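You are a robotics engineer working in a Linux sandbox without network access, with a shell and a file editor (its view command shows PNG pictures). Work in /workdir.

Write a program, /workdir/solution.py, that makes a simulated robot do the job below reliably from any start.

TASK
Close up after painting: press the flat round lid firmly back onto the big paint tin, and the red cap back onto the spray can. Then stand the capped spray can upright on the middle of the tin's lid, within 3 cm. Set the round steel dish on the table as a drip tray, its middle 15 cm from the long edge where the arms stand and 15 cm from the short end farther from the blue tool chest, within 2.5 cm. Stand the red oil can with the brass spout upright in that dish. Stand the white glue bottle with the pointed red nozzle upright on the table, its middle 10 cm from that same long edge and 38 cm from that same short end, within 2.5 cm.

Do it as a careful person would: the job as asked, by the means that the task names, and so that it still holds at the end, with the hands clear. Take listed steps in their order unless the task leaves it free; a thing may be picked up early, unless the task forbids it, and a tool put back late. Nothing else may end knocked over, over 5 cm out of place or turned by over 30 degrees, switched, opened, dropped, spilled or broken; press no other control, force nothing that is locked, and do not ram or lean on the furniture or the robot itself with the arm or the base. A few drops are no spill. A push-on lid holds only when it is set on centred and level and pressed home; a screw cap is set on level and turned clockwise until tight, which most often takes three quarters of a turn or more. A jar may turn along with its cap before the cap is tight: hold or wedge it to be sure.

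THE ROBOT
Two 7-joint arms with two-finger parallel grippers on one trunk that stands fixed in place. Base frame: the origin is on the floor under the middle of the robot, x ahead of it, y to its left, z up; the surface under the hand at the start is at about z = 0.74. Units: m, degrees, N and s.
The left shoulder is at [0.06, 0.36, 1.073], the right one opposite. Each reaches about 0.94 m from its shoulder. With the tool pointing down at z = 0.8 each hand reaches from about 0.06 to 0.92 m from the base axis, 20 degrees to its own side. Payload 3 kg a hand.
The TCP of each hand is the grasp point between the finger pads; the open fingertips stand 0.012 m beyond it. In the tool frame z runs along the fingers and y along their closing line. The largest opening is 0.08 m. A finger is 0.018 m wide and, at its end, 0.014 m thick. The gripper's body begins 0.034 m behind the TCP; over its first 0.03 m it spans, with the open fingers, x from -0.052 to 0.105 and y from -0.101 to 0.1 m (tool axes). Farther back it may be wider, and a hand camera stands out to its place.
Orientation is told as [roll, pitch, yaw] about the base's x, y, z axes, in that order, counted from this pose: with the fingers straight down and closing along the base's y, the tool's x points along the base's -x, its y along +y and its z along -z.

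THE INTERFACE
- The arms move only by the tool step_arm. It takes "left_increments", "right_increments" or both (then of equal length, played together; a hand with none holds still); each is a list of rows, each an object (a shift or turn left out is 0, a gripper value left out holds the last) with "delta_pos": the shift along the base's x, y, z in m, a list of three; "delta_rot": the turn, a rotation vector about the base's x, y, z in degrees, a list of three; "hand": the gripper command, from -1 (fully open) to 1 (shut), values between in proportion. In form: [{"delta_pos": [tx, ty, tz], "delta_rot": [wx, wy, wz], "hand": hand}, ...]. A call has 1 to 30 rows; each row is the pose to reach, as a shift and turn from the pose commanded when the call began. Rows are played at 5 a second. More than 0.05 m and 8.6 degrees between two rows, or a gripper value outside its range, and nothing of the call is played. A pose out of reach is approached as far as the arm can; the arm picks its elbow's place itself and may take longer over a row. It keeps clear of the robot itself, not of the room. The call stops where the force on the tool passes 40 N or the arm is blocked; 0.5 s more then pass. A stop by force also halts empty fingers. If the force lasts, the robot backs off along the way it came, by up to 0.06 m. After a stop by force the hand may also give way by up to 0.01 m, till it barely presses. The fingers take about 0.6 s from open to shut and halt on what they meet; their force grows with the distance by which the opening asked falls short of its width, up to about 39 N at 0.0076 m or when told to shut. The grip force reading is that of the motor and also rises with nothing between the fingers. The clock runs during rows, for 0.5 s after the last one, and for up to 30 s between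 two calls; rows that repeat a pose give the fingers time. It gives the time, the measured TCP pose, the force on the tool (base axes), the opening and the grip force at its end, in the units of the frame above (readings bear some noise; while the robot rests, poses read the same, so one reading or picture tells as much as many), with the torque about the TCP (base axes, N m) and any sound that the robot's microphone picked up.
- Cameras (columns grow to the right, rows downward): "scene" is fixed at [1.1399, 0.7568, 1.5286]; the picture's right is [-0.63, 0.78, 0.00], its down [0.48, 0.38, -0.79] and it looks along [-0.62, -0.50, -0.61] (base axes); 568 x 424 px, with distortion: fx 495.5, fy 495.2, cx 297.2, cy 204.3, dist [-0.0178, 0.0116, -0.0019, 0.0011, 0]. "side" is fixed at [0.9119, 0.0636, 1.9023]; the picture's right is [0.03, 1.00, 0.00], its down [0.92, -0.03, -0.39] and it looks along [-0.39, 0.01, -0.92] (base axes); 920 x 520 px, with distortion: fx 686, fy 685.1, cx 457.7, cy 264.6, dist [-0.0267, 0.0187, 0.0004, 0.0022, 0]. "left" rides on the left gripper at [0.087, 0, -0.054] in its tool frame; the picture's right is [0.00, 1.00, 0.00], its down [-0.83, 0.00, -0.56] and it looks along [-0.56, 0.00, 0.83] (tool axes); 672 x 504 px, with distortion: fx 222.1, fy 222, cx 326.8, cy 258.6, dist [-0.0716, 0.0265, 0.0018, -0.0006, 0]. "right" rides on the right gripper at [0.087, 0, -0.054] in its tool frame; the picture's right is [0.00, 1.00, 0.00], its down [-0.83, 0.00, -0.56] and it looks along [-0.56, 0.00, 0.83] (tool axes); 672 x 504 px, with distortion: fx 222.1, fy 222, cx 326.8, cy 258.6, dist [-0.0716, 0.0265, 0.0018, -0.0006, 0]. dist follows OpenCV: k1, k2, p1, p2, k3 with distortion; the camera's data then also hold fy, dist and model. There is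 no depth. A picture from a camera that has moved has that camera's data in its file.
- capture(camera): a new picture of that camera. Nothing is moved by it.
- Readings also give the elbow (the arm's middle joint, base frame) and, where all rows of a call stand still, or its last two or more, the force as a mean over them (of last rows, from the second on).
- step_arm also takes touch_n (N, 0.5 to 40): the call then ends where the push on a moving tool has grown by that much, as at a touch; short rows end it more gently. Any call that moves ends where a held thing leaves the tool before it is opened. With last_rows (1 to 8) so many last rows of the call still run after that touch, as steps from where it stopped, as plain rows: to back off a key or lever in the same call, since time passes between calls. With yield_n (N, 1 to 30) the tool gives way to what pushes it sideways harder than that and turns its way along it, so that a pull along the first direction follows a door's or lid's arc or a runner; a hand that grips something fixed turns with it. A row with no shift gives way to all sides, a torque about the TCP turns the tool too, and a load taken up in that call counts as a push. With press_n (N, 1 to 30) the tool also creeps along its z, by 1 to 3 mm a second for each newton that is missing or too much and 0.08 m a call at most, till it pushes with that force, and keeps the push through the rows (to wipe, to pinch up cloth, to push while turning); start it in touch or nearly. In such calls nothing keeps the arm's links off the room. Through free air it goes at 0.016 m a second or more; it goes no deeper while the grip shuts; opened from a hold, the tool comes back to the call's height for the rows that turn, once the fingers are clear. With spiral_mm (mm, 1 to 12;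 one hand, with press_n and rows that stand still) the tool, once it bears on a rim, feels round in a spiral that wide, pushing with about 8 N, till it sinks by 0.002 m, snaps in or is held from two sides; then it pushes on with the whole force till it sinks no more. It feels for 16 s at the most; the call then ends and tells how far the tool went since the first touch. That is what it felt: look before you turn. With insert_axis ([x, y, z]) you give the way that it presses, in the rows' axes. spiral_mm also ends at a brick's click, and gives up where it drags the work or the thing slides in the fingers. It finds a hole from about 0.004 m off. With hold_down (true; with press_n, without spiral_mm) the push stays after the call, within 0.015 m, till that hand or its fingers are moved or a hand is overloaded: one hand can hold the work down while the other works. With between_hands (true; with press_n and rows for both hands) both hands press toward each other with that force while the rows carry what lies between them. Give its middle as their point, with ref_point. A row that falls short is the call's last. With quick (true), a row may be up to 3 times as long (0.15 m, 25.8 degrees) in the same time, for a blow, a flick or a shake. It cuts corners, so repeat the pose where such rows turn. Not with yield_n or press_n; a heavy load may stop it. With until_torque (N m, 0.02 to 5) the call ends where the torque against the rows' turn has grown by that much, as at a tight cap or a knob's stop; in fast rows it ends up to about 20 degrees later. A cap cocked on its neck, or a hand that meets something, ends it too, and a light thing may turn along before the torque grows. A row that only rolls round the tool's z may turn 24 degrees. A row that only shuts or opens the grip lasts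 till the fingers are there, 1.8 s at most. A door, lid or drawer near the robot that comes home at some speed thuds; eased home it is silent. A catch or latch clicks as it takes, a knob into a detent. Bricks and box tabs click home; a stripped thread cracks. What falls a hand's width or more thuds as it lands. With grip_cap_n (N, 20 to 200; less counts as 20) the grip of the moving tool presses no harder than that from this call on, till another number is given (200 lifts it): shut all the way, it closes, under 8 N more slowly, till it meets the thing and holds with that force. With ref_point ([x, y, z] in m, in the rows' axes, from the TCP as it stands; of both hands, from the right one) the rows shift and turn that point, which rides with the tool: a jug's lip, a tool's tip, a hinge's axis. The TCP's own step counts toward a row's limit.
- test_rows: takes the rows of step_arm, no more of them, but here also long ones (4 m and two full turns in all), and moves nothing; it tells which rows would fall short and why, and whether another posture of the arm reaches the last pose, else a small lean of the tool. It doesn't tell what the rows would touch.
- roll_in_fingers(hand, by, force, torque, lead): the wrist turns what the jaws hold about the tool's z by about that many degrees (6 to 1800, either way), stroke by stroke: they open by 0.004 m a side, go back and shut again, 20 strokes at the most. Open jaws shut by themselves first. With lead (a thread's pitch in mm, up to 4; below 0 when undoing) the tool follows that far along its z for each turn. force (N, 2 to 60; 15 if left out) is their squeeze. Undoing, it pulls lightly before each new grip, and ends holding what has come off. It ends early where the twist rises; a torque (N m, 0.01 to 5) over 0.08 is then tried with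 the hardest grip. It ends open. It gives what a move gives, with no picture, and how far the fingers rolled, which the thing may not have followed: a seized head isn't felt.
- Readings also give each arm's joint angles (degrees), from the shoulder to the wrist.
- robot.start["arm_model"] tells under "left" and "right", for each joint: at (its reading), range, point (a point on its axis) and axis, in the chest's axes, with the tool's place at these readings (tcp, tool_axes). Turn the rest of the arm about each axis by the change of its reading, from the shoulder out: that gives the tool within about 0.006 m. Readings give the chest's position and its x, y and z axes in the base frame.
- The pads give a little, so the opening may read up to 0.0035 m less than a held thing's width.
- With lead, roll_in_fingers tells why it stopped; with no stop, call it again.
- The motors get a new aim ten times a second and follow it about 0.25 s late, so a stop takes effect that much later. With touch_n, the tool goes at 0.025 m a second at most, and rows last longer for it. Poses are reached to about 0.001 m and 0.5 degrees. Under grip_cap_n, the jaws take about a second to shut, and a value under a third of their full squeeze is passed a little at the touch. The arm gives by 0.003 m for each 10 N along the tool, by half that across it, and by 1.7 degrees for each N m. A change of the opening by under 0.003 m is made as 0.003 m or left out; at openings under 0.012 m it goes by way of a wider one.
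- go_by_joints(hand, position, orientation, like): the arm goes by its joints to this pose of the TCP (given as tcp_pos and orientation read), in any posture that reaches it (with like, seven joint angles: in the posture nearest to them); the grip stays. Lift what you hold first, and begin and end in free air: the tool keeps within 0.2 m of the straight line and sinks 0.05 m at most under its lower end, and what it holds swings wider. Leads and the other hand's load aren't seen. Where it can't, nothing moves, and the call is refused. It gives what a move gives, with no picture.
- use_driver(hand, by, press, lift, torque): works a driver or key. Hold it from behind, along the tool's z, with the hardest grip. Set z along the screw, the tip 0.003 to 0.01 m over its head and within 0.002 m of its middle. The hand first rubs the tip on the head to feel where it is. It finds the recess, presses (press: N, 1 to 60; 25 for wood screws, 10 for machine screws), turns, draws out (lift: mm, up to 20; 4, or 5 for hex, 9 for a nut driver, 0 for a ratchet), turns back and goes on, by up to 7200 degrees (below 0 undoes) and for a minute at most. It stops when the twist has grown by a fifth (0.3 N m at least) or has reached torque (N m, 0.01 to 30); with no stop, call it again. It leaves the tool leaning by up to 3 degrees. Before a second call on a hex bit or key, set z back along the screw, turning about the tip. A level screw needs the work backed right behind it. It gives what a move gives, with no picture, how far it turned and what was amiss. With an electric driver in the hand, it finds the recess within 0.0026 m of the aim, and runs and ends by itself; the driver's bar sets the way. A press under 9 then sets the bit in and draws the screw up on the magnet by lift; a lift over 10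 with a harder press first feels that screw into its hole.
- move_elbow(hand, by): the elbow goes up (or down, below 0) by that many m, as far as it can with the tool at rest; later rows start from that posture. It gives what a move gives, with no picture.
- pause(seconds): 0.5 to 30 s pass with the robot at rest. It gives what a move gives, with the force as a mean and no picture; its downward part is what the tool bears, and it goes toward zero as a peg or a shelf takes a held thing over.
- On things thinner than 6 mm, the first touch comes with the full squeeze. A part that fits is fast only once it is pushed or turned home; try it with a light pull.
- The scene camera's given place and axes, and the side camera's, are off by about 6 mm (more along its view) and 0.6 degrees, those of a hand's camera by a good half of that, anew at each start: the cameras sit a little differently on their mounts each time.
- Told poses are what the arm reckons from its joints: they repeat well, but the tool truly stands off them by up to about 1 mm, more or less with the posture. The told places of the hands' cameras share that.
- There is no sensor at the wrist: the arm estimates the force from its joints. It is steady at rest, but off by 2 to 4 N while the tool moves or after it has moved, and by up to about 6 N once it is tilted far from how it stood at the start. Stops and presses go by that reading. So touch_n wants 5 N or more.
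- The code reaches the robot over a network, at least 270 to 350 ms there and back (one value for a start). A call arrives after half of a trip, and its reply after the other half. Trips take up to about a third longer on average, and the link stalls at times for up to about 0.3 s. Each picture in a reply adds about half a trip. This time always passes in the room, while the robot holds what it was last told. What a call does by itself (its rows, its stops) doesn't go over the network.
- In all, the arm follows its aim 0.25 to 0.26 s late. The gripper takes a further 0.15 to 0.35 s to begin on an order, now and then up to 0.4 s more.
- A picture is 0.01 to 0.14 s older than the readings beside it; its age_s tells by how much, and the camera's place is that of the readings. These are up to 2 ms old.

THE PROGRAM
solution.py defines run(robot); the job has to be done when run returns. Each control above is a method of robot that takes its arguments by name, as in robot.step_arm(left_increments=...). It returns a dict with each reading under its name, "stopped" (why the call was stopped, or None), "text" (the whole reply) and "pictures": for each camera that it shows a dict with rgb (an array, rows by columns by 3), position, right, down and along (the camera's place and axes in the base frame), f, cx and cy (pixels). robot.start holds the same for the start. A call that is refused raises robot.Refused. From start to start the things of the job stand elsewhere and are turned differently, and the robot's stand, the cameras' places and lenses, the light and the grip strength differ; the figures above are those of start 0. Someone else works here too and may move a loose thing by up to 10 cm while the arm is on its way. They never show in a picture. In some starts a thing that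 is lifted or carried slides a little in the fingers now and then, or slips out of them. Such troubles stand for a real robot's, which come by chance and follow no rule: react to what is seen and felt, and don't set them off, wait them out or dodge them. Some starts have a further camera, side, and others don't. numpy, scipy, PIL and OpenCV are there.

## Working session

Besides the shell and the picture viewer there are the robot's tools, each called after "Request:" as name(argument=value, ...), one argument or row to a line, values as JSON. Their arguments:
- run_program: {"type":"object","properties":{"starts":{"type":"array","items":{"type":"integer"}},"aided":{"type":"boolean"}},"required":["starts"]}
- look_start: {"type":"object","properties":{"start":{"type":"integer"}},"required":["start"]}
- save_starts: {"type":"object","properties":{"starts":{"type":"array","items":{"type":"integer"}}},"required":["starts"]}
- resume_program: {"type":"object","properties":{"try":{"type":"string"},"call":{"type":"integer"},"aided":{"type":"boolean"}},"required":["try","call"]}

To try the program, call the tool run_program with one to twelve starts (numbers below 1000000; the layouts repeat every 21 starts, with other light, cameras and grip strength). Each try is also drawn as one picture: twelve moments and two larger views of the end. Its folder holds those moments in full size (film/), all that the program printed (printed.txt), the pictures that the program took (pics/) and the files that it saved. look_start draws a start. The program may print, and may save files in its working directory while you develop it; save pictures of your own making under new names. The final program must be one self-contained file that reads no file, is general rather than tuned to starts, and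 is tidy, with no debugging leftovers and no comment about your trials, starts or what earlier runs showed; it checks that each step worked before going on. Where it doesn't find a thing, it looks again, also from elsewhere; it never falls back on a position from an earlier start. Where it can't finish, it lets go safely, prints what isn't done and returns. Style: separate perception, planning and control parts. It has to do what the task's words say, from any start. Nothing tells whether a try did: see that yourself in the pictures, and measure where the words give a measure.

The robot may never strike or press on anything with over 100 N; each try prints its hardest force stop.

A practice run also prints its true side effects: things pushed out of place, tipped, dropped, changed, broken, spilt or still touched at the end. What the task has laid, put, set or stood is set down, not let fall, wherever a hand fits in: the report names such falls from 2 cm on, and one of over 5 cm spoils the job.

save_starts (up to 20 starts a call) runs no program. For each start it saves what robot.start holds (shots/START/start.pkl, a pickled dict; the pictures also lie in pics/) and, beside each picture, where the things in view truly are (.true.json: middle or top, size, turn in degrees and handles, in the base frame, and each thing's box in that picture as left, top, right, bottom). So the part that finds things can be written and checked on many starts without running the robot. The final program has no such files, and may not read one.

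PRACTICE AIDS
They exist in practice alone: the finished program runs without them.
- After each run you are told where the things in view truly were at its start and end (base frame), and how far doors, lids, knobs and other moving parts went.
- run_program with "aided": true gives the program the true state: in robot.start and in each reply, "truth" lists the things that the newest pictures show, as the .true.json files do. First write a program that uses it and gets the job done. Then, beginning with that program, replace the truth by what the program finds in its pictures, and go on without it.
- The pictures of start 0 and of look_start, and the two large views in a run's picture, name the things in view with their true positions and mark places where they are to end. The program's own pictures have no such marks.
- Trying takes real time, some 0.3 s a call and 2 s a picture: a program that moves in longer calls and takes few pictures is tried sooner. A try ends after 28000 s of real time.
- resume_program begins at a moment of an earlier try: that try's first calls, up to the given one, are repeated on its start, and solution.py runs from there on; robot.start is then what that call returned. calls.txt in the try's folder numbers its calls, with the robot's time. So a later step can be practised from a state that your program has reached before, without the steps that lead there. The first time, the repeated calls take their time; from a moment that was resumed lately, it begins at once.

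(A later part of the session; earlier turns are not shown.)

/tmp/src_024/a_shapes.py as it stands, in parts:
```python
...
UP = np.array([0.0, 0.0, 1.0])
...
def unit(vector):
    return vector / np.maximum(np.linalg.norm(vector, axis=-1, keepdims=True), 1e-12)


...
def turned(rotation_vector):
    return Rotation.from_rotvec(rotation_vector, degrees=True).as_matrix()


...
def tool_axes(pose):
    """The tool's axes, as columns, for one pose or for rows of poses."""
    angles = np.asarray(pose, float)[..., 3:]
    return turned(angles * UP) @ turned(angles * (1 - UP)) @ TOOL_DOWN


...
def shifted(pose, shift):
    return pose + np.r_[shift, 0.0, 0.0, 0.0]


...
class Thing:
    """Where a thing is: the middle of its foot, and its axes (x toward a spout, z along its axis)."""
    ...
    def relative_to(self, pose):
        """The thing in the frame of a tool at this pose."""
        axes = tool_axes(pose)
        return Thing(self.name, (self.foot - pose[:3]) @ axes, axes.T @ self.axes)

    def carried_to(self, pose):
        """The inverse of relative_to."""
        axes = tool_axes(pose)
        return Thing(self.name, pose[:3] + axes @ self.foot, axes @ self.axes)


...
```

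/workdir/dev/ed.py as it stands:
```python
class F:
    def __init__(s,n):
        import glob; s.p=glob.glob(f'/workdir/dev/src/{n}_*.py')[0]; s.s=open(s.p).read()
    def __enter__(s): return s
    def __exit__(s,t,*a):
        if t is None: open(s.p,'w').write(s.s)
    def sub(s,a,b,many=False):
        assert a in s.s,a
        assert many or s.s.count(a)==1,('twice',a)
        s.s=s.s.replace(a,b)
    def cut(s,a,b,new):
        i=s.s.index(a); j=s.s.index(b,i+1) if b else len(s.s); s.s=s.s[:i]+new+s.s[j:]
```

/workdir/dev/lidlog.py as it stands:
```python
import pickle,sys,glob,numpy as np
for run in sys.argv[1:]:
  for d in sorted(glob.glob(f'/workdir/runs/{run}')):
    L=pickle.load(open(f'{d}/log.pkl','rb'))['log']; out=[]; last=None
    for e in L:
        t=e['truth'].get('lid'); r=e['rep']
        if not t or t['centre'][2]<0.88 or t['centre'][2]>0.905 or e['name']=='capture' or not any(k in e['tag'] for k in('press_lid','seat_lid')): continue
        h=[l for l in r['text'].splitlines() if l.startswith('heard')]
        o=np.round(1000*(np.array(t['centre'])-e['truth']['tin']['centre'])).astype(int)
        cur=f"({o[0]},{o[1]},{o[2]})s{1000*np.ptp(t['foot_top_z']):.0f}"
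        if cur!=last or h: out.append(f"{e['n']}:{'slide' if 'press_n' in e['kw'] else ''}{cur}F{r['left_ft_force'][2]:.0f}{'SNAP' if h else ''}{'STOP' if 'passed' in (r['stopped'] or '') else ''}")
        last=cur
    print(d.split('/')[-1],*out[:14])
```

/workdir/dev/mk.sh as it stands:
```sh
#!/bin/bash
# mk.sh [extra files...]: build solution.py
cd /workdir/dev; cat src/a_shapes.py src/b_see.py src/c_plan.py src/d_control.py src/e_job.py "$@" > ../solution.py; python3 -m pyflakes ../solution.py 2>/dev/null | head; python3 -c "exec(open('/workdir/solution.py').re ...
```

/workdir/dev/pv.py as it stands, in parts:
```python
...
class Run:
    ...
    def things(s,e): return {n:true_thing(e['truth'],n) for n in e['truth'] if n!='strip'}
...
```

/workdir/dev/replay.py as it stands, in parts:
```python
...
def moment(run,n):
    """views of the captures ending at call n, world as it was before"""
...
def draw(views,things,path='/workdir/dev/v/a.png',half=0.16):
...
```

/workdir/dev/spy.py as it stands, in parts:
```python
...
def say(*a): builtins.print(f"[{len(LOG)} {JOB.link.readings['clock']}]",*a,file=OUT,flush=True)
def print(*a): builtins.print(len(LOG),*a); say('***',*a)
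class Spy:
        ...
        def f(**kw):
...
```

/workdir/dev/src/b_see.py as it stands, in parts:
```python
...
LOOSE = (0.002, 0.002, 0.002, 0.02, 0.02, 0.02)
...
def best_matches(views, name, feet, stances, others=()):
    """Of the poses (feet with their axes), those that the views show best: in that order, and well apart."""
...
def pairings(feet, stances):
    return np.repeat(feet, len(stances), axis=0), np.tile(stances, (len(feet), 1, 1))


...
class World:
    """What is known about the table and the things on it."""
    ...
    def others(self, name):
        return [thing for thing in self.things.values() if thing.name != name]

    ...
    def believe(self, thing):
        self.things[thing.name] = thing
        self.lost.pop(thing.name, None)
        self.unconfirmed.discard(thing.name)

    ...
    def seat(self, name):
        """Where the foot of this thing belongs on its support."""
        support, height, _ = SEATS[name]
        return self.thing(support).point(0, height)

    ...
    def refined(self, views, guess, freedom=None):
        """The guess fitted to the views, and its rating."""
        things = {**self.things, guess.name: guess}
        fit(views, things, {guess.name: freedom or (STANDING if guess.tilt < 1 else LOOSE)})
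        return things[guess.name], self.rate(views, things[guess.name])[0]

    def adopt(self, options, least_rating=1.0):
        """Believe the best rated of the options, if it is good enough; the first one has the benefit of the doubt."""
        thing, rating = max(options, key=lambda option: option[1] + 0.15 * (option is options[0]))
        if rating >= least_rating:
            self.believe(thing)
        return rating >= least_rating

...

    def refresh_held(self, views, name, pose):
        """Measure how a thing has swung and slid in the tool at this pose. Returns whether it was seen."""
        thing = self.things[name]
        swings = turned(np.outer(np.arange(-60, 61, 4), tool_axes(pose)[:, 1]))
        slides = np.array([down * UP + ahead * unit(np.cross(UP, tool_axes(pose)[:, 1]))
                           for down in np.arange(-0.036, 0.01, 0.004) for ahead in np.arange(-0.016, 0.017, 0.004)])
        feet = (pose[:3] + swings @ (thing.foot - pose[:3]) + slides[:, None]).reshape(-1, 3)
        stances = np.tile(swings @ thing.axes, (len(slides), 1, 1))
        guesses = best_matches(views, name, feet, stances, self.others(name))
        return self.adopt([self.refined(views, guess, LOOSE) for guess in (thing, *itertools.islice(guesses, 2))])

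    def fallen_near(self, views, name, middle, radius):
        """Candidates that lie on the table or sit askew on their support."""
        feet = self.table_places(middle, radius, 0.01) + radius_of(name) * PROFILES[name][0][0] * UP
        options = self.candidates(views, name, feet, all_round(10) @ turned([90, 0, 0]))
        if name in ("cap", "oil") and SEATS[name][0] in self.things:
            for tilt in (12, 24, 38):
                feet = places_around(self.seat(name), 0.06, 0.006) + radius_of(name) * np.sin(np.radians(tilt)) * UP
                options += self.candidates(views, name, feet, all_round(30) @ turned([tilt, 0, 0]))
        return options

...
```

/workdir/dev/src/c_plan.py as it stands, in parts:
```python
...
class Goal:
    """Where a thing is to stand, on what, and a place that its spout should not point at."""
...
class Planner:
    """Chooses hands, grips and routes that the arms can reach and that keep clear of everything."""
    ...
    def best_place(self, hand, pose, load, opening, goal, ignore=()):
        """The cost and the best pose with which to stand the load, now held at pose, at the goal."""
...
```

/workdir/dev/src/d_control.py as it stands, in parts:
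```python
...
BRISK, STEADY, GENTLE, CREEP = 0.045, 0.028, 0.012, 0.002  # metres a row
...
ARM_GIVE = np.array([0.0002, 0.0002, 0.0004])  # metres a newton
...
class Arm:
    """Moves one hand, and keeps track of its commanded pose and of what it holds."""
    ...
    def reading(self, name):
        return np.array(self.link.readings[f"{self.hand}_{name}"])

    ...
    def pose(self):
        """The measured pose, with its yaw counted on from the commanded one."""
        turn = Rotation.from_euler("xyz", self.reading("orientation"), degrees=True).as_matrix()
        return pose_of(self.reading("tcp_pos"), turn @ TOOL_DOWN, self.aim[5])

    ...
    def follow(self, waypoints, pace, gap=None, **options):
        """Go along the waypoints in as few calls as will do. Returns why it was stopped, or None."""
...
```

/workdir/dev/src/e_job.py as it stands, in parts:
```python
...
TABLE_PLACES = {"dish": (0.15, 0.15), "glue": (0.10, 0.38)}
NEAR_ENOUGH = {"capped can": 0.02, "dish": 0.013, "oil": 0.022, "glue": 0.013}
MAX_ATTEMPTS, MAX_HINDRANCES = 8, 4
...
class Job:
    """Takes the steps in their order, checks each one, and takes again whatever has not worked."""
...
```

View /workdir/dev/v/a.png

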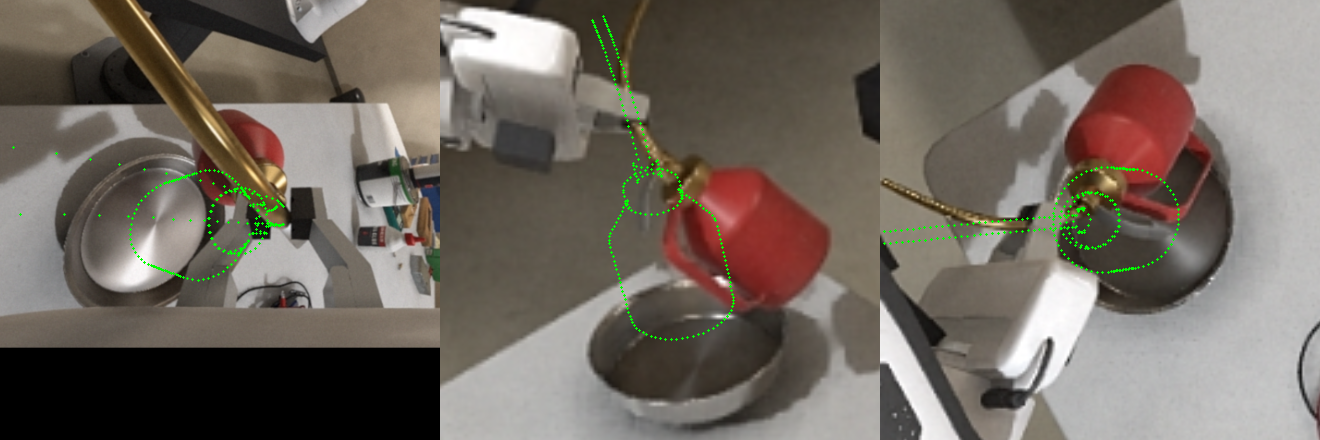

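```bash
cd /workdir/dev; python3 - <<'E'
from ed import F
with F('b') as f:
    f.cut('    def refresh_held','    def fallen_near','''    def refresh_held(self, views, name, pose):
        """Measure how a thing lies in the tool at this pose. Returns whether it was seen.

        Most likely it has slid and swung between the pads; failing that, any turn is tried.
        """
        thing, closing = self.things[name], tool_axes(pose)[:, 1]
        slides = np.array([down * UP + ahead * unit(np.cross(UP, closing))
                           for down in np.arange(-0.036, 0.01, 0.004) for ahead in np.arange(-0.016, 0.017, 0.004)])
        swings = turned(np.outer(np.arange(-60, 61, 4), closing))
        any_turns = turned(list(itertools.product(range(-80, 81, 8), repeat=3)))
        unmoved = self.refined(views, thing, LOOSE)
        for shifts, turns in (pairings(slides, swings), pairings(np.zeros((1, 3)), any_turns)):
            feet = pose[:3] + turns @ (thing.foot - pose[:3]) + shifts
            guesses = itertools.islice(best_matches(views, name, feet, turns @ thing.axes, self.others(name)), 2)
            if self.adopt([unmoved, *(self.refined(views, guess, LOOSE) for guess in guesses)]):
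                return True
        return False

''')
with F('e') as f:
    f.sub('"dish": 0.013, "oil": 0.022, "glue": 0.013','"dish": 0.016, "oil": 0.022, "glue": 0.016')
from replay import *
views,W,e,D=moment('027_start55',173)
load=Thing(*e['load']['right']); pose=e['aim']['right']; t=load.carried_to(pose); W.believe(t); print(pose,load.foot)
_a=World.adopt
def a(s,o,*k): print([round(x[1],2) for x in o]); return _a(s,o,*k)
World.adopt=a
t0=time.time(); print(W.refresh_held(views,'oil',pose),time.time()-t0); n=W.things['oil']; print(n.tilt,n.foot, Rotation.from_matrix(n.axes@t.axes.T).as_rotvec(degrees=True)@tool_axes(pose))
draw(views,[t,n])
Pl=Planner(D['start'],W); print(Pl.best_place('right',pose,n.relative_to(pose),0.05,Goal(W.seat('oil'),'dish')))
E
grep "^\[214" /workdir/runs/027_start55/say.txt | cut -c1-160; python3 lidlog.py '02[456]*' | cut -c1-260
```

```text
[ 0.525 -0.272  0.968 55.861 45.397  4.219] [-0.108 -0.104  0.055]
[np.float64(0.24), np.float64(0.87), np.float64(0.55)]
[np.float64(0.24), np.float64(1.46), np.float64(0.76)]
True 3.0107927322387695
39.97883847119794 [ 0.469 -0.194  0.841] [-51.756  -5.363  31.167]
(np.float64(0.033017724058522345), array([ 0.514, -0.263,  0.912, 26.181, 18.571,  5.514]))
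[214 447.2] bring oil False [0.4, 0.34, 0.31] [ 0.5339 -0.2556  0.8085] tilt 0 d [0. 0. 0.]
[214 447.2] bring SIGHT {'dish': (0.8, 1.95)}
[214 447.2] bring dish True [0.97, 1.27, 0.94, 0.97] [ 0.5206 -0.252   0.74  ] tilt 0 d [-13.3   3.7  -0. ]
024_start1 45:(-14,22,81)s4F-1 52:slide(-1,1,79)s3F6 53:(-1,0,79)s3F1 61:(0,0,79)s3F18 64:(0,0,81)s4F35SNAP 65:(0,0,81)s3F-1
024_start10 47:(-13,20,81)s26F0 53:(-13,20,81)s4F1 54:slide(-1,0,79)s3F6 55:(-2,0,79)s3F1 61:(-1,0,79)s4F10 65:(0,0,81)s4F35SNAP 66:(0,0,81)s3F1
024_start11 44:(-13,22,81)s23F0 50:(-13,22,81)s3F2 51:slide(-3,3,79)s9F6 52:(-3,3,79)s10F0 59:(-3,3,79)s8F3 60:slide(-1,-1,79)s4F8 61:(-1,-1,79)s3F1SNAP
024_start12 47:(-10,24,81)s30F-1 53:(-9,24,81)s3F-0 54:slide(0,1,79)s3F7 55:(0,0,79)s3F0 62:(1,0,79)s3F10 63:(1,0,79)s4F17 64:(1,0,79)s5F25 65:(1,0,78)s5F30 66:(0,0,81)s4F38SNAP 67:(0,0,81)s3F0
024_start13 51:(-12,20,81)s28F-0 57:(-12,20,81)s3F0 58:slide(0,0,79)s4F9 59:(0,-1,79)s3F-0SNAP
024_start14 44:(-13,21,81)s26F-0 50:(-13,21,81)s3F3 51:slide(0,0,79)s4F6 52:(-1,-1,79)s3F-1 61:(0,-1,79)s3F28 63:(0,0,81)s4F39SNAP 64:(0,0,81)s3F0
024_start15 47:(-9,21,80)s25F0 53:(-9,21,81)s3F2 54:slide(0,0,79)s4F10 55:(-1,-1,79)s3F-1 61:(0,-1,79)s3F0 65:(0,0,81)s4F35SNAP 66:(0,0,81)s3F1
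024_start8 45:(-9,23,81)s30F-3 51:(-9,23,81)s3F1 52:slide(0,1,79)s3F9 59:(0,0,79)s3F2 64:(0,0,81)s4F35SNAP 65:(0,0,81)s3F-2
024_start9 55:(-12,23,81)s26F-2 61:(-12,23,81)s4F-0 62:slide(-1,2,79)s3F6 71:(0,2,79)s3F17 74:(0,0,81)s4F34SNAP 75:(0,0,81)s3F-4
025_start10 47:(-13,20,81)s30F1 53:(-13,20,81)s4F1 54:slide(-1,1,79)s3F8 55:(-1,0,79)s3F0SNAP
025_start11 45:(-13,22,81)s25F-2 51:(-13,22,81)s4F2 52:slide(-3,3,79)s9F6 53:(-3,3,79)s10F-1 58:(-3,3,79)s8F2 59:slide(-1,-1,79)s4F8 60:(-1,-1,79)s3F-0SNAP
025_start13 51:(-13,20,81)s26F-0 57:(-13,20,81)s3F2 58:slide(-1,0,79)s3F8 69:(0,0,81)s4F36SNAP 70:(0,0,81)s3F-0
025_start16 61:(-8,21,81)s26F1 67:(-8,21,81)s3F1 68:slide(1,0,79)s4F7 69:(1,0,79)s3F-2SNAP
025_start17 60:(-12,21,81)s27F0 66:(-12,21,81)s3F0 67:slide(0,1,79)s4F8 68:(0,-1,79)s3F-1 78:(1,-1,79)s3F28 79:(0,0,81)s4F35SNAP 80:(0,0,81)s3F-0
025_start18 47:(-9,23,81)s25F-2 53:(-9,23,81)s3F-2 54:slide(1,0,79)s4F8 55:(0,-1,79)s3F-1 62:(1,-1,79)s3F8 65:(0,0,81)s4F34SNAP 66:(0,0,81)s3F-2
025_start19 45:(-14,22,81)s25F-1 51:(-14,22,81)s3F2 52:slide(0,1,79)s4F7 53:(0,0,79)s3F-1SNAP
025_start20 45:(-13,20,80)s25F0 51:(-14,20,81)s3F4 52:slide(-1,2,79)s3F6 53:(-1,1,79)s3F1 63:(0,0,81)s3F35SNAP
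025_start34 45:(-13,21,81)s24F-1 51:(-13,21,81)s3F3 52:slide(0,-1,79)s4F7 53:(0,-1,79)s3F1 63:(0,0,81)s4F37SNAP 64:(0,0,81)s3F-2
026_start19 45:(-14,23,81)s26F-1 51:(-14,23,81)s3F2 52:slide(-3,3,79)s9F7 53:(-3,3,79)s10F-2 59:(-3,3,79)s8F2 60:slide(-2,1,79)s4F5 61:(-2,1,79)s4F-0SNAP 67:(-2,1,79)s3F9
026_start21 45:(-14,21,81)s28F-0 51:(-14,21,81)s3F2 52:slide(0,-1,79)s4F8 53:(0,-1,79)s3F-0 61:(0,-1,79)s4F11 63:(1,-1,79)s5F28 64:(0,0,81)s4F38SNAP 65:(0,0,81)s3F-0
026_start23 45:(-13,21,80)s25F-1 51:(-13,22,81)s3F1 52:slide(0,0,79)s4F8 53:(0,-1,79)s3F-2 63:(1,-1,79)s3F29 64:(0,0,81)s4F35SNAP 65:(0,0,81)s3F-3
026_start30 48:(-8,22,81)s25F-2 54:(-8,22,81)s3F1 55:slide(0,1,79)s4F5 56:(0,0,79)s3F-0 69:(0,0,81)s4F35SNAP 70:(0,0,81)s3F-1
026_start31 55:(-12,20,81)s27F1 61:(-12,20,81)s3F3 62:slide(-1,0,79)s3F7 71:(0,0,79)s3F26 73:(0,0,81)s4F36SNAP 74:(0,0,81)s3F-2
026_start34 45:(-12,19,81)s26F-2 51:(-12,19,81)s3F2 52:slide(0,0,79)s3F9 60:(1,0,79)s3F21 63:(0,0,81)s4F38SNAP 64:(0,0,81)s3F0
026_start36 47:(-9,25,81)s3F-2 54:slide(0,0,79)s4F6 55:(0,-1,79)s3F-0 65:(0,0,81)s4F37SNAP 66:(0,0,81)s3F-2
026_start38 48:(-13,21,81)s24F-0 54:(-13,22,81)s3F0 55:slide(0,-1,79)s4F7 56:(-1,-2,79)s3F-0 62:(-1,-2,79)s4F0 63:(0,-2,79)s4F8 64:(0,-2,78)s6F16 65:(0,-2,78)s7F24 66:(0,-1,80)s3F29SNAP 67:(0,0,81)s3F-0
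```

View /workdir/dev/v/a.png

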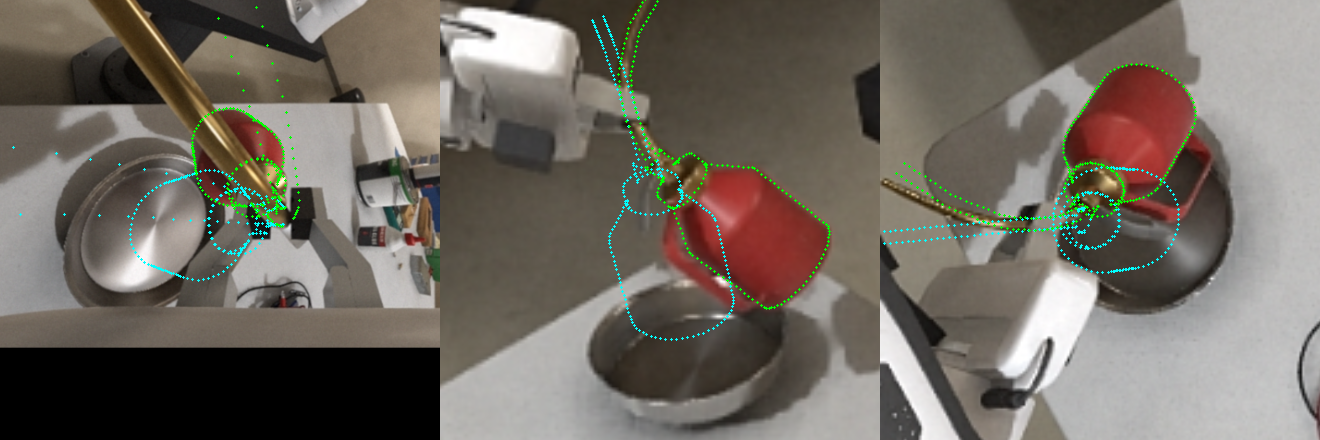

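```bash
cd /workdir/dev; cat > lidonly.py <<'E'

STEPS={'lid':STEPS['lid']}
_bd=Arm.bear_down
def bd(self,force,seconds=0.8,slide=np.zeros(3),pace=CREEP):
    if force!=8: return _bd(self,force,seconds,slide,pace)
    down=-max(0,8-self.reading('ft_force')[2])*ARM_GIVE*UP
    say('touch',self.reading('ft_force'),down)
    self.follow([shifted(self.aim,down),shifted(self.aim,down+slide)],CREEP)
    say('slid',self.reading('ft_force'))
Arm.bear_down=bd
Job.inspect=lambda self:None
Job.give_up=lambda self:None
E
sed -i "s/'slide' if 'press_n' in e\['kw'\]/'slide' if 'press_n' in e['kw'] or len(e['kw'].get('left_increments',[]))>11 and 'touch_n' not in e['kw']/" lidlog.py; ./mk.sh spy.py lidonly.py
```

```text
2015 ../solution.py
```

Request:
run_program(
  starts=[10,11,13,16,19,53,55,56],
  aided=true,
)

```text
start 10: the program ran to its end; ended at 172 s after 75 calls; force stops 0; side effects: none; picture: runs/028_start10/film.png
truly, at the start (base frame, m): paint tin middle [0.781, 0.405, 0.818], turned 110.0 degrees; spray can middle [0.632, 0.156, 0.829], turned -96.0 degrees; lid middle [0.54, 0.39, 0.742], turned -90.0 degrees; steel parts dish middle [0.654, -0.252, 0.761], turned 1.0 degrees; table front strip top [0.56, 0.22, 0.74], turned -90.0 degrees; oil can middle [0.539, -0.015, 0.833], turned 35.0 degrees; parts dish top [0.654, -0.252, 0.754], turned 1.0 degrees; glue bottle middle [0.769, 0.216, 0.827], turned 78.0 degrees; red test probe middle [0.791, -0.088, 0.773], turned 155.0 degrees; wall switch middle [0.787, -0.071, 0.756], turned -98.0 degrees; red test lead middle [0.82, -0.087, 0.765]
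truly, at the end (base frame, m): paint tin middle [0.781, 0.405, 0.818], turned 110.0 degrees; spray can middle [0.632, 0.156, 0.829], turned -96.0 degrees; lid middle [0.781, 0.405, 0.899], turned -115.0 degrees; steel parts dish middle [0.654, -0.252, 0.761], turned 1.0 degrees; oil can middle [0.539, -0.015, 0.833], turned 35.0 degrees; parts dish top [0.654, -0.252, 0.754], turned 1.0 degrees; glue bottle middle [0.769, 0.216, 0.827], turned 78.0 degrees; multimeter dial middle [0.886, 0.61, 0.779], turned to -60.0 degrees (shut -60.0, open 60.0); multimeter middle [0.9, 0.61, 0.757], turned -90.0 degrees; 6 mm hex key middle [0.878, 0.15, 0.752], turned -74.0 degrees; 3 mm hex key middle [0.867, 0.141, 0.757], turned -74.0 degrees; lid middle [0.55, 0.23, 0.766], turned -90.0 degrees; 2.5 mm hex key middle [0.867, 0.135, 0.757], turned -74.0 degrees; 5 mm hex key middle [0.878, 0.141, 0.752], turned -74.0 degrees; 2.2 mm hex key middle [0.867, 0.13, 0.757], turned -74.0 degrees; 10 A cartridge fuse middle [1.03, 0.52, 0.745], turned -68.0 degrees
truly, parts that move: wall switch toggle turns from -26 (shut) to 26 (open) degrees: -26 at the start, -26 to -26 on the way, -26 at the end; multimeter dial turns from -60 (shut) to 60 (open) degrees: -60 at the start, -60 to -60 on the way, -60 at the end

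start 11: the program ran to its end; ended at 194 s after 90 calls; force stops 0; side effects: none; picture: runs/028_start11/film.png
truly, at the start (base frame, m): paint tin middle [0.682, 0.387, 0.818], turned 73.0 degrees; spray can middle [0.53, -0.067, 0.829], turned -172.0 degrees; lid middle [0.49, 0.34, 0.742], turned -90.0 degrees; steel parts dish middle [0.468, -0.319, 0.761], turned 61.0 degrees; table front strip top [0.51, 0.17, 0.74], turned -90.0 degrees; oil can middle [0.652, 0.091, 0.833], turned -139.0 degrees; parts dish top [0.468, -0.319, 0.754], turned 61.0 degrees; glue bottle middle [0.829, 0.237, 0.827], turned 57.0 degrees; red test probe middle [0.741, -0.138, 0.773], turned 155.0 degrees; wall switch toggle middle [0.723, -0.114, 0.756], turned to -26.0 degrees (shut -26.0, open 26.0); wall switch middle [0.737, -0.121, 0.756], turned -98.0 degrees; red test lead middle [0.77, -0.137, 0.765]; black test lead middle [0.764, -0.133, 0.747]; lid middle [0.5, 0.18, 0.766], turned -90.0 degrees; spare lead with a bare end middle [0.806, -0.119, 0.767]; red lead plug middle [0.756, -0.172, 0.744], turned 146.0 degrees
truly, at the end (base frame, m): paint tin middle [0.682, 0.387, 0.818], turned 73.0 degrees; spray can middle [0.53, -0.067, 0.829], turned -172.0 degrees; lid middle [0.682, 0.387, 0.899], turned -114.0 degrees; steel parts dish middle [0.468, -0.319, 0.761], turned 61.0 degrees; table front strip top [0.51, 0.17, 0.74], turned -90.0 degrees; oil can middle [0.652, 0.091, 0.833], turned -139.0 degrees; parts dish top [0.468, -0.319, 0.754], turned 61.0 degrees; glue bottle middle [0.829, 0.237, 0.827], turned 57.0 degrees; multimeter dial middle [0.836, 0.56, 0.779], turned to -60.0 degrees (shut -60.0, open 60.0); multimeter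 middle [0.85, 0.56, 0.757], turned -90.0 degrees; lid middle [0.5, 0.18, 0.766], turned -90.0 degrees; 10 A cartridge fuse middle [0.98, 0.47, 0.745], turned -68.0 degrees; 3 mm hex key middle [0.817, 0.091, 0.757], turned -74.0 degrees; 6 mm hex key middle [0.828, 0.1, 0.752], turned -74.0 degrees; 2.5 mm hex key middle [0.817, 0.085, 0.757], turned -74.0 degrees; 5 mm hex key middle [0.828, 0.091, 0.752], turned -74.0 degrees
truly, parts that move: wall switch toggle turns from -26 (shut) to 26 (open) degrees: -26 at the start, -26 to -26 on the way, -26 at the end; multimeter dial turns from -60 (shut) to 60 (open) degrees: -60 at the start, -60 to -60 on the way, -60 at the end

start 13: the program ran to its end; ended at 177 s after 81 calls; force stops 0; side effects: none; picture: runs/028_start13/film.png
truly, at the start (base frame, m): paint tin middle [0.699, 0.396, 0.818], turned -96.0 degrees; spray can middle [0.596, 0.14, 0.829], turned 63.0 degrees; lid middle [0.49, 0.34, 0.742], turned -90.0 degrees; steel parts dish middle [0.612, -0.306, 0.761], turned 5.0 degrees; table front strip top [0.51, 0.17, 0.74], turned -90.0 degrees; oil can middle [0.468, -0.047, 0.833], turned 39.0 degrees; parts dish top [0.612, -0.306, 0.754], turned 5.0 degrees; glue bottle middle [0.8, 0.226, 0.827], turned -66.0 degrees; lid middle [0.5, 0.18, 0.766], turned -90.0 degrees; red test probe middle [0.741, -0.138, 0.773], turned 155.0 degrees; wall switch toggle middle [0.723, -0.114, 0.756], turned to -26.0 degrees (shut -26.0, open 26.0); wall switch middle [0.737, -0.121, 0.756], turned -98.0 degrees; red test lead middle [0.77, -0.137, 0.765]; black test lead middle [0.764, -0.133, 0.747]; red lead plug middle [0.756, -0.172, 0.744], turned 146.0 degrees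; spare lead with a bare end middle [0.806, -0.119, 0.767]
truly, at the end (base frame, m): paint tin middle [0.699, 0.396, 0.818], turned -96.0 degrees; spray can middle [0.596, 0.14, 0.829], turned 63.0 degrees; lid middle [0.702, 0.395, 0.897], turned -118.0 degrees; steel parts dish middle [0.612, -0.306, 0.761], turned 5.0 degrees; oil can middle [0.468, -0.047, 0.833], turned 39.0 degrees; parts dish top [0.612, -0.306, 0.754], turned 5.0 degrees; glue bottle middle [0.8, 0.226, 0.827], turned -66.0 degrees; multimeter dial middle [0.836, 0.56, 0.779], turned to -60.0 degrees (shut -60.0, open 60.0); multimeter middle [0.85, 0.56, 0.757], turned -90.0 degrees; lid middle [0.5, 0.18, 0.766], turned -90.0 degrees; 10 A cartridge fuse middle [0.98, 0.47, 0.745], turned -68.0 degrees; 6 mm hex key middle [0.828, 0.1, 0.752], turned -74.0 degrees; 3 mm hex key middle [0.817, 0.091, 0.757], turned -74.0 degrees; 2.5 mm hex key middle [0.817, 0.085, 0.757], turned -74.0 degrees; 5 mm hex key middle [0.828, 0.091, 0.752], turned -74.0 degrees; 2.2 mm hex key middle [0.817, 0.08, 0.757], turned -74.0 degrees
truly, parts that move: wall switch toggle turns from -26 (shut) to 26 (open) degrees: -26 at the start, -26 to -26 on the way, -26 at the end; multimeter dial turns from -60 (shut) to 60 (open) degrees: -60 at the start, -60 to -60 on the way, -60 at the end

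start 16: the program ran to its end; ended at 167 s after 74 calls; force stops 0; side effects: none; picture: runs/028_start16/film.png
truly, at the start (base frame, m): paint tin middle [0.6, 0.291, 0.818], turned 119.0 degrees; spray can middle [0.36, -0.028, 0.829], turned -118.0 degrees; lid middle [0.39, 0.29, 0.742], turned -90.0 degrees; steel parts dish middle [0.55, -0.36, 0.761], turned -90.0 degrees; table front strip top [0.41, 0.12, 0.74], turned -90.0 degrees; oil can middle [0.389, -0.161, 0.833], turned 173.0 degrees; parts dish top [0.55, -0.36, 0.754], turned -90.0 degrees; glue bottle middle [0.749, 0.189, 0.827], turned -106.0 degrees; red test probe middle [0.641, -0.188, 0.773], turned 155.0 degrees; wall switch toggle middle [0.623, -0.164, 0.756], turned to -26.0 degrees (shut -26.0, open 26.0); wall switch middle [0.637, -0.171, 0.756], turned -98.0 degrees; red test lead middle [0.67, -0.187, 0.765]; multimeter dial middle [0.736, 0.51, 0.779], turned to -60.0 degrees (shut -60.0, open 60.0); black test lead middle [0.664, -0.183, 0.747]; red lead plug middle [0.656, -0.222, 0.744], turned 146.0 degrees; spare lead with a bare end middle [0.706, -0.169, 0.767]
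truly, at the end (base frame, m): paint tin middle [0.6, 0.291, 0.818], turned 119.0 degrees; spray can middle [0.36, -0.028, 0.829], turned -118.0 degrees; lid middle [0.6, 0.291, 0.899], turned -126.0 degrees; steel parts dish middle [0.55, -0.36, 0.761], turned -90.0 degrees; table front strip top [0.41, 0.12, 0.74], turned -90.0 degrees; oil can middle [0.389, -0.161, 0.833], turned 173.0 degrees; parts dish top [0.55, -0.36, 0.754], turned -90.0 degrees; glue bottle middle [0.749, 0.189, 0.827], turned -106.0 degrees; multimeter dial middle [0.736, 0.51, 0.779], turned to -60.0 degrees (shut -60.0, open 60.0); lid middle [0.4, 0.13, 0.766], turned -90.0 degrees; multimeter middle [0.75, 0.51, 0.757], turned -90.0 degrees; 3 mm hex key middle [0.717, 0.041, 0.757], turned -74.0 degrees; 6 mm hex key middle [0.728, 0.05, 0.752], turned -74.0 degrees; 2.5 mm hex key middle [0.717, 0.035, 0.757], turned -74.0 degrees; 5 mm hex key middle [0.728, 0.041, 0.752], turned -74.0 degrees; 2.2 mm hex key middle [0.717, 0.03, 0.757], turned -74.0 degrees
truly, parts that move: wall switch toggle turns from -26 (shut) to 26 (open) degrees: -26 at the start, -26 to -26 on the way, -26 at the end; multimeter dial turns from -60 (shut) to 60 (open) degrees: -60 at the start, -60 to -60 on the way, -60 at the end

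start 19: the program ran to its end; ended at 162 s after 72 calls; force stops 0; side effects: none; picture: runs/028_start19/film.png
truly, at the start (base frame, m): paint tin middle [0.897, 0.345, 0.818], turned 30.0 degrees; spray can middle [0.555, -0.077, 0.829], turned -58.0 degrees; lid middle [0.59, 0.34, 0.742], turned -90.0 degrees; steel parts dish middle [0.623, -0.331, 0.761], turned 1.0 degrees; table front strip top [0.61, 0.17, 0.74], turned -90.0 degrees; oil can middle [0.717, 0.005, 0.833], turned 99.0 degrees; parts dish top [0.623, -0.331, 0.754], turned 1.0 degrees; glue bottle middle [0.826, 0.145, 0.827], turned -81.0 degrees; lid middle [0.6, 0.18, 0.766], turned -90.0 degrees
truly, at the end (base frame, m): paint tin middle [0.897, 0.345, 0.818], turned 30.0 degrees; spray can middle [0.555, -0.077, 0.829], turned -58.0 degrees; lid middle [0.897, 0.345, 0.899], turned -113.0 degrees; steel parts dish middle [0.623, -0.331, 0.761], turned 1.0 degrees; oil can middle [0.717, 0.005, 0.833], turned 99.0 degrees; parts dish top [0.623, -0.331, 0.754], turned 1.0 degrees; glue bottle middle [0.826, 0.145, 0.827], turned -81.0 degrees; multimeter dial middle [0.936, 0.56, 0.779], turned to -60.0 degrees (shut -60.0, open 60.0); multimeter middle [0.95, 0.56, 0.757], turned -90.0 degrees; 6 mm hex key middle [0.928, 0.1, 0.752], turned -74.0 degrees; 3 mm hex key middle [0.917, 0.091, 0.757], turned -74.0 degrees; 5 mm hex key middle [0.928, 0.091, 0.752], turned -74.0 degrees; 2.5 mm hex key middle [0.917, 0.085, 0.757], turned -74.0 degrees; 2.2 mm hex key middle [0.917, 0.08, 0.757], turned -74.0 degrees; hex key holder middle [0.93, 0.097, 0.749], turned -74.0 degrees; 4.5 mm hex key middle [0.927, 0.084, 0.752], turned -74.0 degrees
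truly, parts that move: wall switch toggle turns from -26 (shut) to 26 (open) degrees: -26 at the start, -26 to -26 on the way, -26 at the end; multimeter dial turns from -60 (shut) to 60 (open) degrees: -60 at the start, -60 to -60 on the way, -60 at the end

start 53: the program ran to its end; ended at 189 s after 92 calls; force stops 0; side effects: none; picture: runs/028_start53/film.png
truly, at the start (base frame, m): paint tin middle [0.682, 0.387, 0.818], turned 73.0 degrees; spray can middle [0.53, -0.067, 0.829], turned -172.0 degrees; lid middle [0.49, 0.34, 0.742], turned -90.0 degrees; steel parts dish middle [0.468, -0.319, 0.761], turned 61.0 degrees; table front strip top [0.51, 0.17, 0.74], turned -90.0 degrees; oil can middle [0.652, 0.091, 0.833], turned -139.0 degrees; parts dish top [0.468, -0.319, 0.754], turned 61.0 degrees; glue bottle middle [0.829, 0.237, 0.827], turned 58.0 degrees; lid middle [0.5, 0.18, 0.766], turned -90.0 degrees; red test probe middle [0.741, -0.137, 0.773], turned 155.0 degrees; wall switch middle [0.737, -0.121, 0.756], turned -98.0 degrees; red test lead middle [0.77, -0.136, 0.765]; black test lead middle [0.764, -0.133, 0.747]; red lead plug middle [0.756, -0.172, 0.744], turned 146.0 degrees; spare lead with a bare end middle [0.806, -0.119, 0.767]; black lead plug middle [0.82, -0.111, 0.744], turned 80.0 degrees
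truly, at the end (base frame, m): paint tin middle [0.682, 0.387, 0.818], turned 73.0 degrees; spray can middle [0.53, -0.067, 0.829], turned -172.0 degrees; lid middle [0.682, 0.387, 0.899], turned -118.0 degrees; steel parts dish middle [0.468, -0.319, 0.761], turned 61.0 degrees; table front strip top [0.51, 0.17, 0.74], turned -90.0 degrees; oil can middle [0.652, 0.091, 0.833], turned -139.0 degrees; parts dish top [0.468, -0.319, 0.754], turned 61.0 degrees; glue bottle middle [0.829, 0.237, 0.827], turned 58.0 degrees; multimeter dial middle [0.836, 0.56, 0.779], turned to -60.0 degrees (shut -60.0, open 60.0); multimeter middle [0.85, 0.56, 0.757], turned -90.0 degrees; lid middle [0.5, 0.18, 0.766], turned -90.0 degrees; 10 A cartridge fuse middle [0.98, 0.47, 0.745], turned -68.0 degrees; 3 mm hex key middle [0.817, 0.091, 0.757], turned -74.0 degrees; 6 mm hex key middle [0.828, 0.1, 0.752], turned -74.0 degrees; 2.5 mm hex key middle [0.817, 0.085, 0.757], turned -74.0 degrees; 5 mm hex key middle [0.828, 0.091, 0.752], turned -74.0 degrees
truly, parts that move: multimeter dial turns from -60 (shut) to 60 (open) degrees: -60 at the start, -60 to -60 on the way, -60 at the end

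start 55: the program ran to its end; ended at 156 s after 72 calls; force stops 0; side effects: none; picture: runs/028_start55/film.png
truly, at the start (base frame, m): paint tin middle [0.699, 0.396, 0.818], turned -96.0 degrees; spray can middle [0.596, 0.14, 0.829], turned 63.0 degrees; lid middle [0.49, 0.34, 0.742], turned -90.0 degrees; steel parts dish middle [0.612, -0.306, 0.761], turned 5.0 degrees; table front strip top [0.51, 0.17, 0.74], turned -90.0 degrees; oil can middle [0.468, -0.047, 0.833], turned 39.0 degrees; parts dish top [0.612, -0.306, 0.754], turned 5.0 degrees; glue bottle middle [0.8, 0.226, 0.827], turned -66.0 degrees; lid middle [0.5, 0.18, 0.766], turned -90.0 degrees
truly, at the end (base frame, m): paint tin middle [0.699, 0.396, 0.818], turned -96.0 degrees; spray can middle [0.596, 0.14, 0.829], turned 63.0 degrees; lid middle [0.699, 0.396, 0.899], turned -115.0 degrees; steel parts dish middle [0.612, -0.306, 0.761], turned 5.0 degrees; oil can middle [0.468, -0.047, 0.833], turned 39.0 degrees; parts dish top [0.612, -0.306, 0.754], turned 5.0 degrees; glue bottle middle [0.8, 0.226, 0.827], turned -66.0 degrees; multimeter dial middle [0.836, 0.56, 0.779], turned to -60.0 degrees (shut -60.0, open 60.0); multimeter middle [0.85, 0.56, 0.757], turned -90.0 degrees; lid middle [0.5, 0.18, 0.766], turned -90.0 degrees; 10 A cartridge fuse middle [0.98, 0.47, 0.745], turned -68.0 degrees; 6 mm hex key middle [0.828, 0.1, 0.752], turned -74.0 degrees; 3 mm hex key middle [0.817, 0.091, 0.757], turned -74.0 degrees; 2.5 mm hex key middle [0.817, 0.085, 0.757], turned -74.0 degrees; 5 mm hex key middle [0.828, 0.091, 0.752], turned -74.0 degrees; 2.2 mm hex key middle [0.817, 0.081, 0.757], turned -74.0 degrees
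truly, parts that move: multimeter dial turns from -60 (shut) to 60 (open) degrees: -60 at the start, -60 to -60 on the way, -60 at the end

start 56: the program ran to its end; ended at 156 s after 72 calls; force stops 0; side effects: none; picture: runs/028_start56/film.png
truly, at the start (base frame, m): paint tin middle [0.682, 0.358, 0.818], turned 13.0 degrees; spray can middle [0.433, 0.017, 0.829], turned -162.0 degrees; lid middle [0.49, 0.34, 0.742], turned -90.0 degrees; steel parts dish middle [0.575, -0.313, 0.761], turned 90.0 degrees; table front strip top [0.51, 0.17, 0.74], turned -90.0 degrees; oil can middle [0.562, -0.008, 0.833], turned 96.0 degrees; parts dish top [0.575, -0.313, 0.754], turned 90.0 degrees; glue bottle middle [0.718, 0.03, 0.827], turned 59.0 degrees; red test probe middle [0.741, -0.138, 0.773], turned 155.0 degrees; lid middle [0.5, 0.18, 0.766], turned -90.0 degrees; wall switch middle [0.737, -0.121, 0.756], turned -98.0 degrees; red test lead middle [0.77, -0.137, 0.765]; black test lead middle [0.764, -0.133, 0.747]; red lead plug middle [0.756, -0.172, 0.744], turned 146.0 degrees; spare lead with a bare end middle [0.806, -0.119, 0.767]; black lead plug middle [0.82, -0.111, 0.744], turned 80.0 degrees
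truly, at the end (base frame, m): paint tin middle [0.682, 0.358, 0.818], turned 13.0 degrees; spray can middle [0.433, 0.017, 0.829], turned -162.0 degrees; lid middle [0.682, 0.358, 0.899], turned -116.0 degrees; steel parts dish middle [0.575, -0.313, 0.761], turned 90.0 degrees; table front strip top [0.51, 0.17, 0.74], turned -90.0 degrees; oil can middle [0.562, -0.008, 0.833], turned 96.0 degrees; parts dish top [0.575, -0.313, 0.754], turned 90.0 degrees; glue bottle middle [0.718, 0.03, 0.827], turned 59.0 degrees; multimeter dial middle [0.836, 0.56, 0.779], turned to -60.0 degrees (shut -60.0, open 60.0); lid middle [0.5, 0.18, 0.766], turned -90.0 degrees; multimeter middle [0.85, 0.56, 0.757], turned -90.0 degrees; 3 mm hex key middle [0.817, 0.091, 0.757], turned -74.0 degrees; 6 mm hex key middle [0.828, 0.1, 0.752], turned -74.0 degrees; 2.5 mm hex key middle [0.817, 0.085, 0.757], turned -74.0 degrees; 5 mm hex key middle [0.828, 0.091, 0.752], turned -74.0 degrees; 2.2 mm hex key middle [0.817, 0.08, 0.757], turned -74.0 degrees
truly, parts that move: multimeter dial turns from -60 (shut) to 60 (open) degrees: -60 at the start, -60 to -60 on the way, -60 at the end
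```

```bash
cd /workdir/dev; python3 lidlog.py '028*' | cut -c1-300; grep -h "touch\|slid" /workdir/runs/028*/say.txt | paste - - | cut -c1-150
```

```text
028_start10 53:slide(-12,21,81)s25F0 60:(-12,21,81)s3F2 61:slide(-1,1,79)s3F4 70:(-1,1,79)s4F2 71:(-1,2,79)s4F10 72:(-1,2,79)s5F19 73:(-1,2,78)s7F25 74:(0,0,80)s4F35SNAP 75:(0,0,81)s3F0
028_start11 58:slide(-14,20,81)s25F-0 65:(-14,20,81)s4F4 66:slide(-3,3,79)s9F2 67:(-3,3,79)s10F-1 75:(-3,3,80)s6F2 76:(-1,2,79)s4F3 77:(-1,2,79)s3F-0 86:(-1,1,79)s3F11 87:(0,1,79)s3F22 89:(0,0,81)s3F35SNAP
028_start13 51:slide(-13,20,81)s26F1 58:(-13,20,81)s4F2 59:slide(-1,2,79)s3F3 66:(-1,2,79)s4F2 67:(1,-1,80)s13F4 68:(2,-1,79)s3F2 74:(2,-1,79)s4F2 76:(2,-1,79)s5F21 77:(3,-2,78)s6F26 78:(3,-2,78)s7F30 81:(3,-1,79)s4F1SNAP
028_start16 52:slide(-10,21,80)s27F-1 59:(-10,21,81)s3F2 60:slide(-1,1,79)s3F4 69:(-1,2,79)s3F1 70:(0,2,79)s4F12 71:(0,2,79)s5F23 73:(0,0,81)s4F36SNAP 74:(0,0,81)s3F-1
028_start19 51:slide(-13,22,81)s25F-1 58:(-13,23,81)s3F2 59:slide(0,1,79)s3F4 71:(0,0,81)s4F34SNAP 72:(0,0,81)s3F-0
028_start53 60:slide(-14,21,81)s4F-2 68:slide(-3,3,79)s9F6 69:(-3,3,79)s10F-2 77:(-3,3,79)s8F1 78:(-2,1,79)s4F2 79:(-2,0,79)s3F-4 90:(-1,0,79)s3F29 91:(0,0,81)s3F32SNAP
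028_start55 51:slide(-12,22,81)s4F-1 58:(-12,21,81)s3F-0 59:slide(0,1,79)s3F4 70:(1,1,79)s3F30 71:(0,0,81)s4F37SNAP 72:(0,0,81)s3F-0
028_start56 51:slide(-12,21,81)s27F-1 58:(-12,21,81)s3F1 59:slide(-2,0,79)s3F3 66:(-1,0,79)s4F1 67:(-1,0,79)s3F11 71:(0,0,81)s4F37SNAP 72:(0,0,81)s3F-1
[60 142.6] touch [-0.5  0.3  1.8] [-0.     -0.     -0.0025]	[61 146.5] slid [-1.1  1.7  3.7]
[65 146.7] touch [-0.5 -0.1  3.5] [-0.     -0.     -0.0018]	[66 150.5] slid [-2.   2.   2.4]
[75 167.1] touch [ 0.7 -1.4  2.2] [-0.     -0.     -0.0023]	[76 168.9] slid [-1.2  1.3  3.4]
[58 138.4] touch [1.  0.1 2.3] [-0.     -0.     -0.0023]	[59 142.3] slid [-0.6  2.   3.2]
[66 153.2] touch [1.9 0.5 2.4] [-0.     -0.     -0.0022]	[67 155.0] slid [0.  1.  4.3]
[59 138.4] touch [-0.1 -1.2  1.6] [-0.     -0.     -0.0026]	[60 142.2] slid [0.2 2.4 4.1]
[58 136.7] touch [2.4 0.4 2.1] [-0.     -0.     -0.0024]	[59 140.7] slid [0.3 4.4 4.5]
[67 142.3] touch [ 2.8 -0.6  0.3] [-0.     -0.     -0.0031]	[68 146.3] slid [1.2 4.6 5.7]
[77 162.6] touch [ 3.9 -0.8  0.6] [-0.    -0.    -0.003]	[78 164.4] slid [1.7 0.7 2. ]
[58 132.3] touch [ 0.3  0.5 -0.3] [-0.     -0.     -0.0033]	[59 136.4] slid [-1.2  3.2  4.1]
[58 132.0] touch [-0.3  1.2  1.3] [-0.     -0.     -0.0027]	[59 135.8] slid [-1.9  3.4  3.3]
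```

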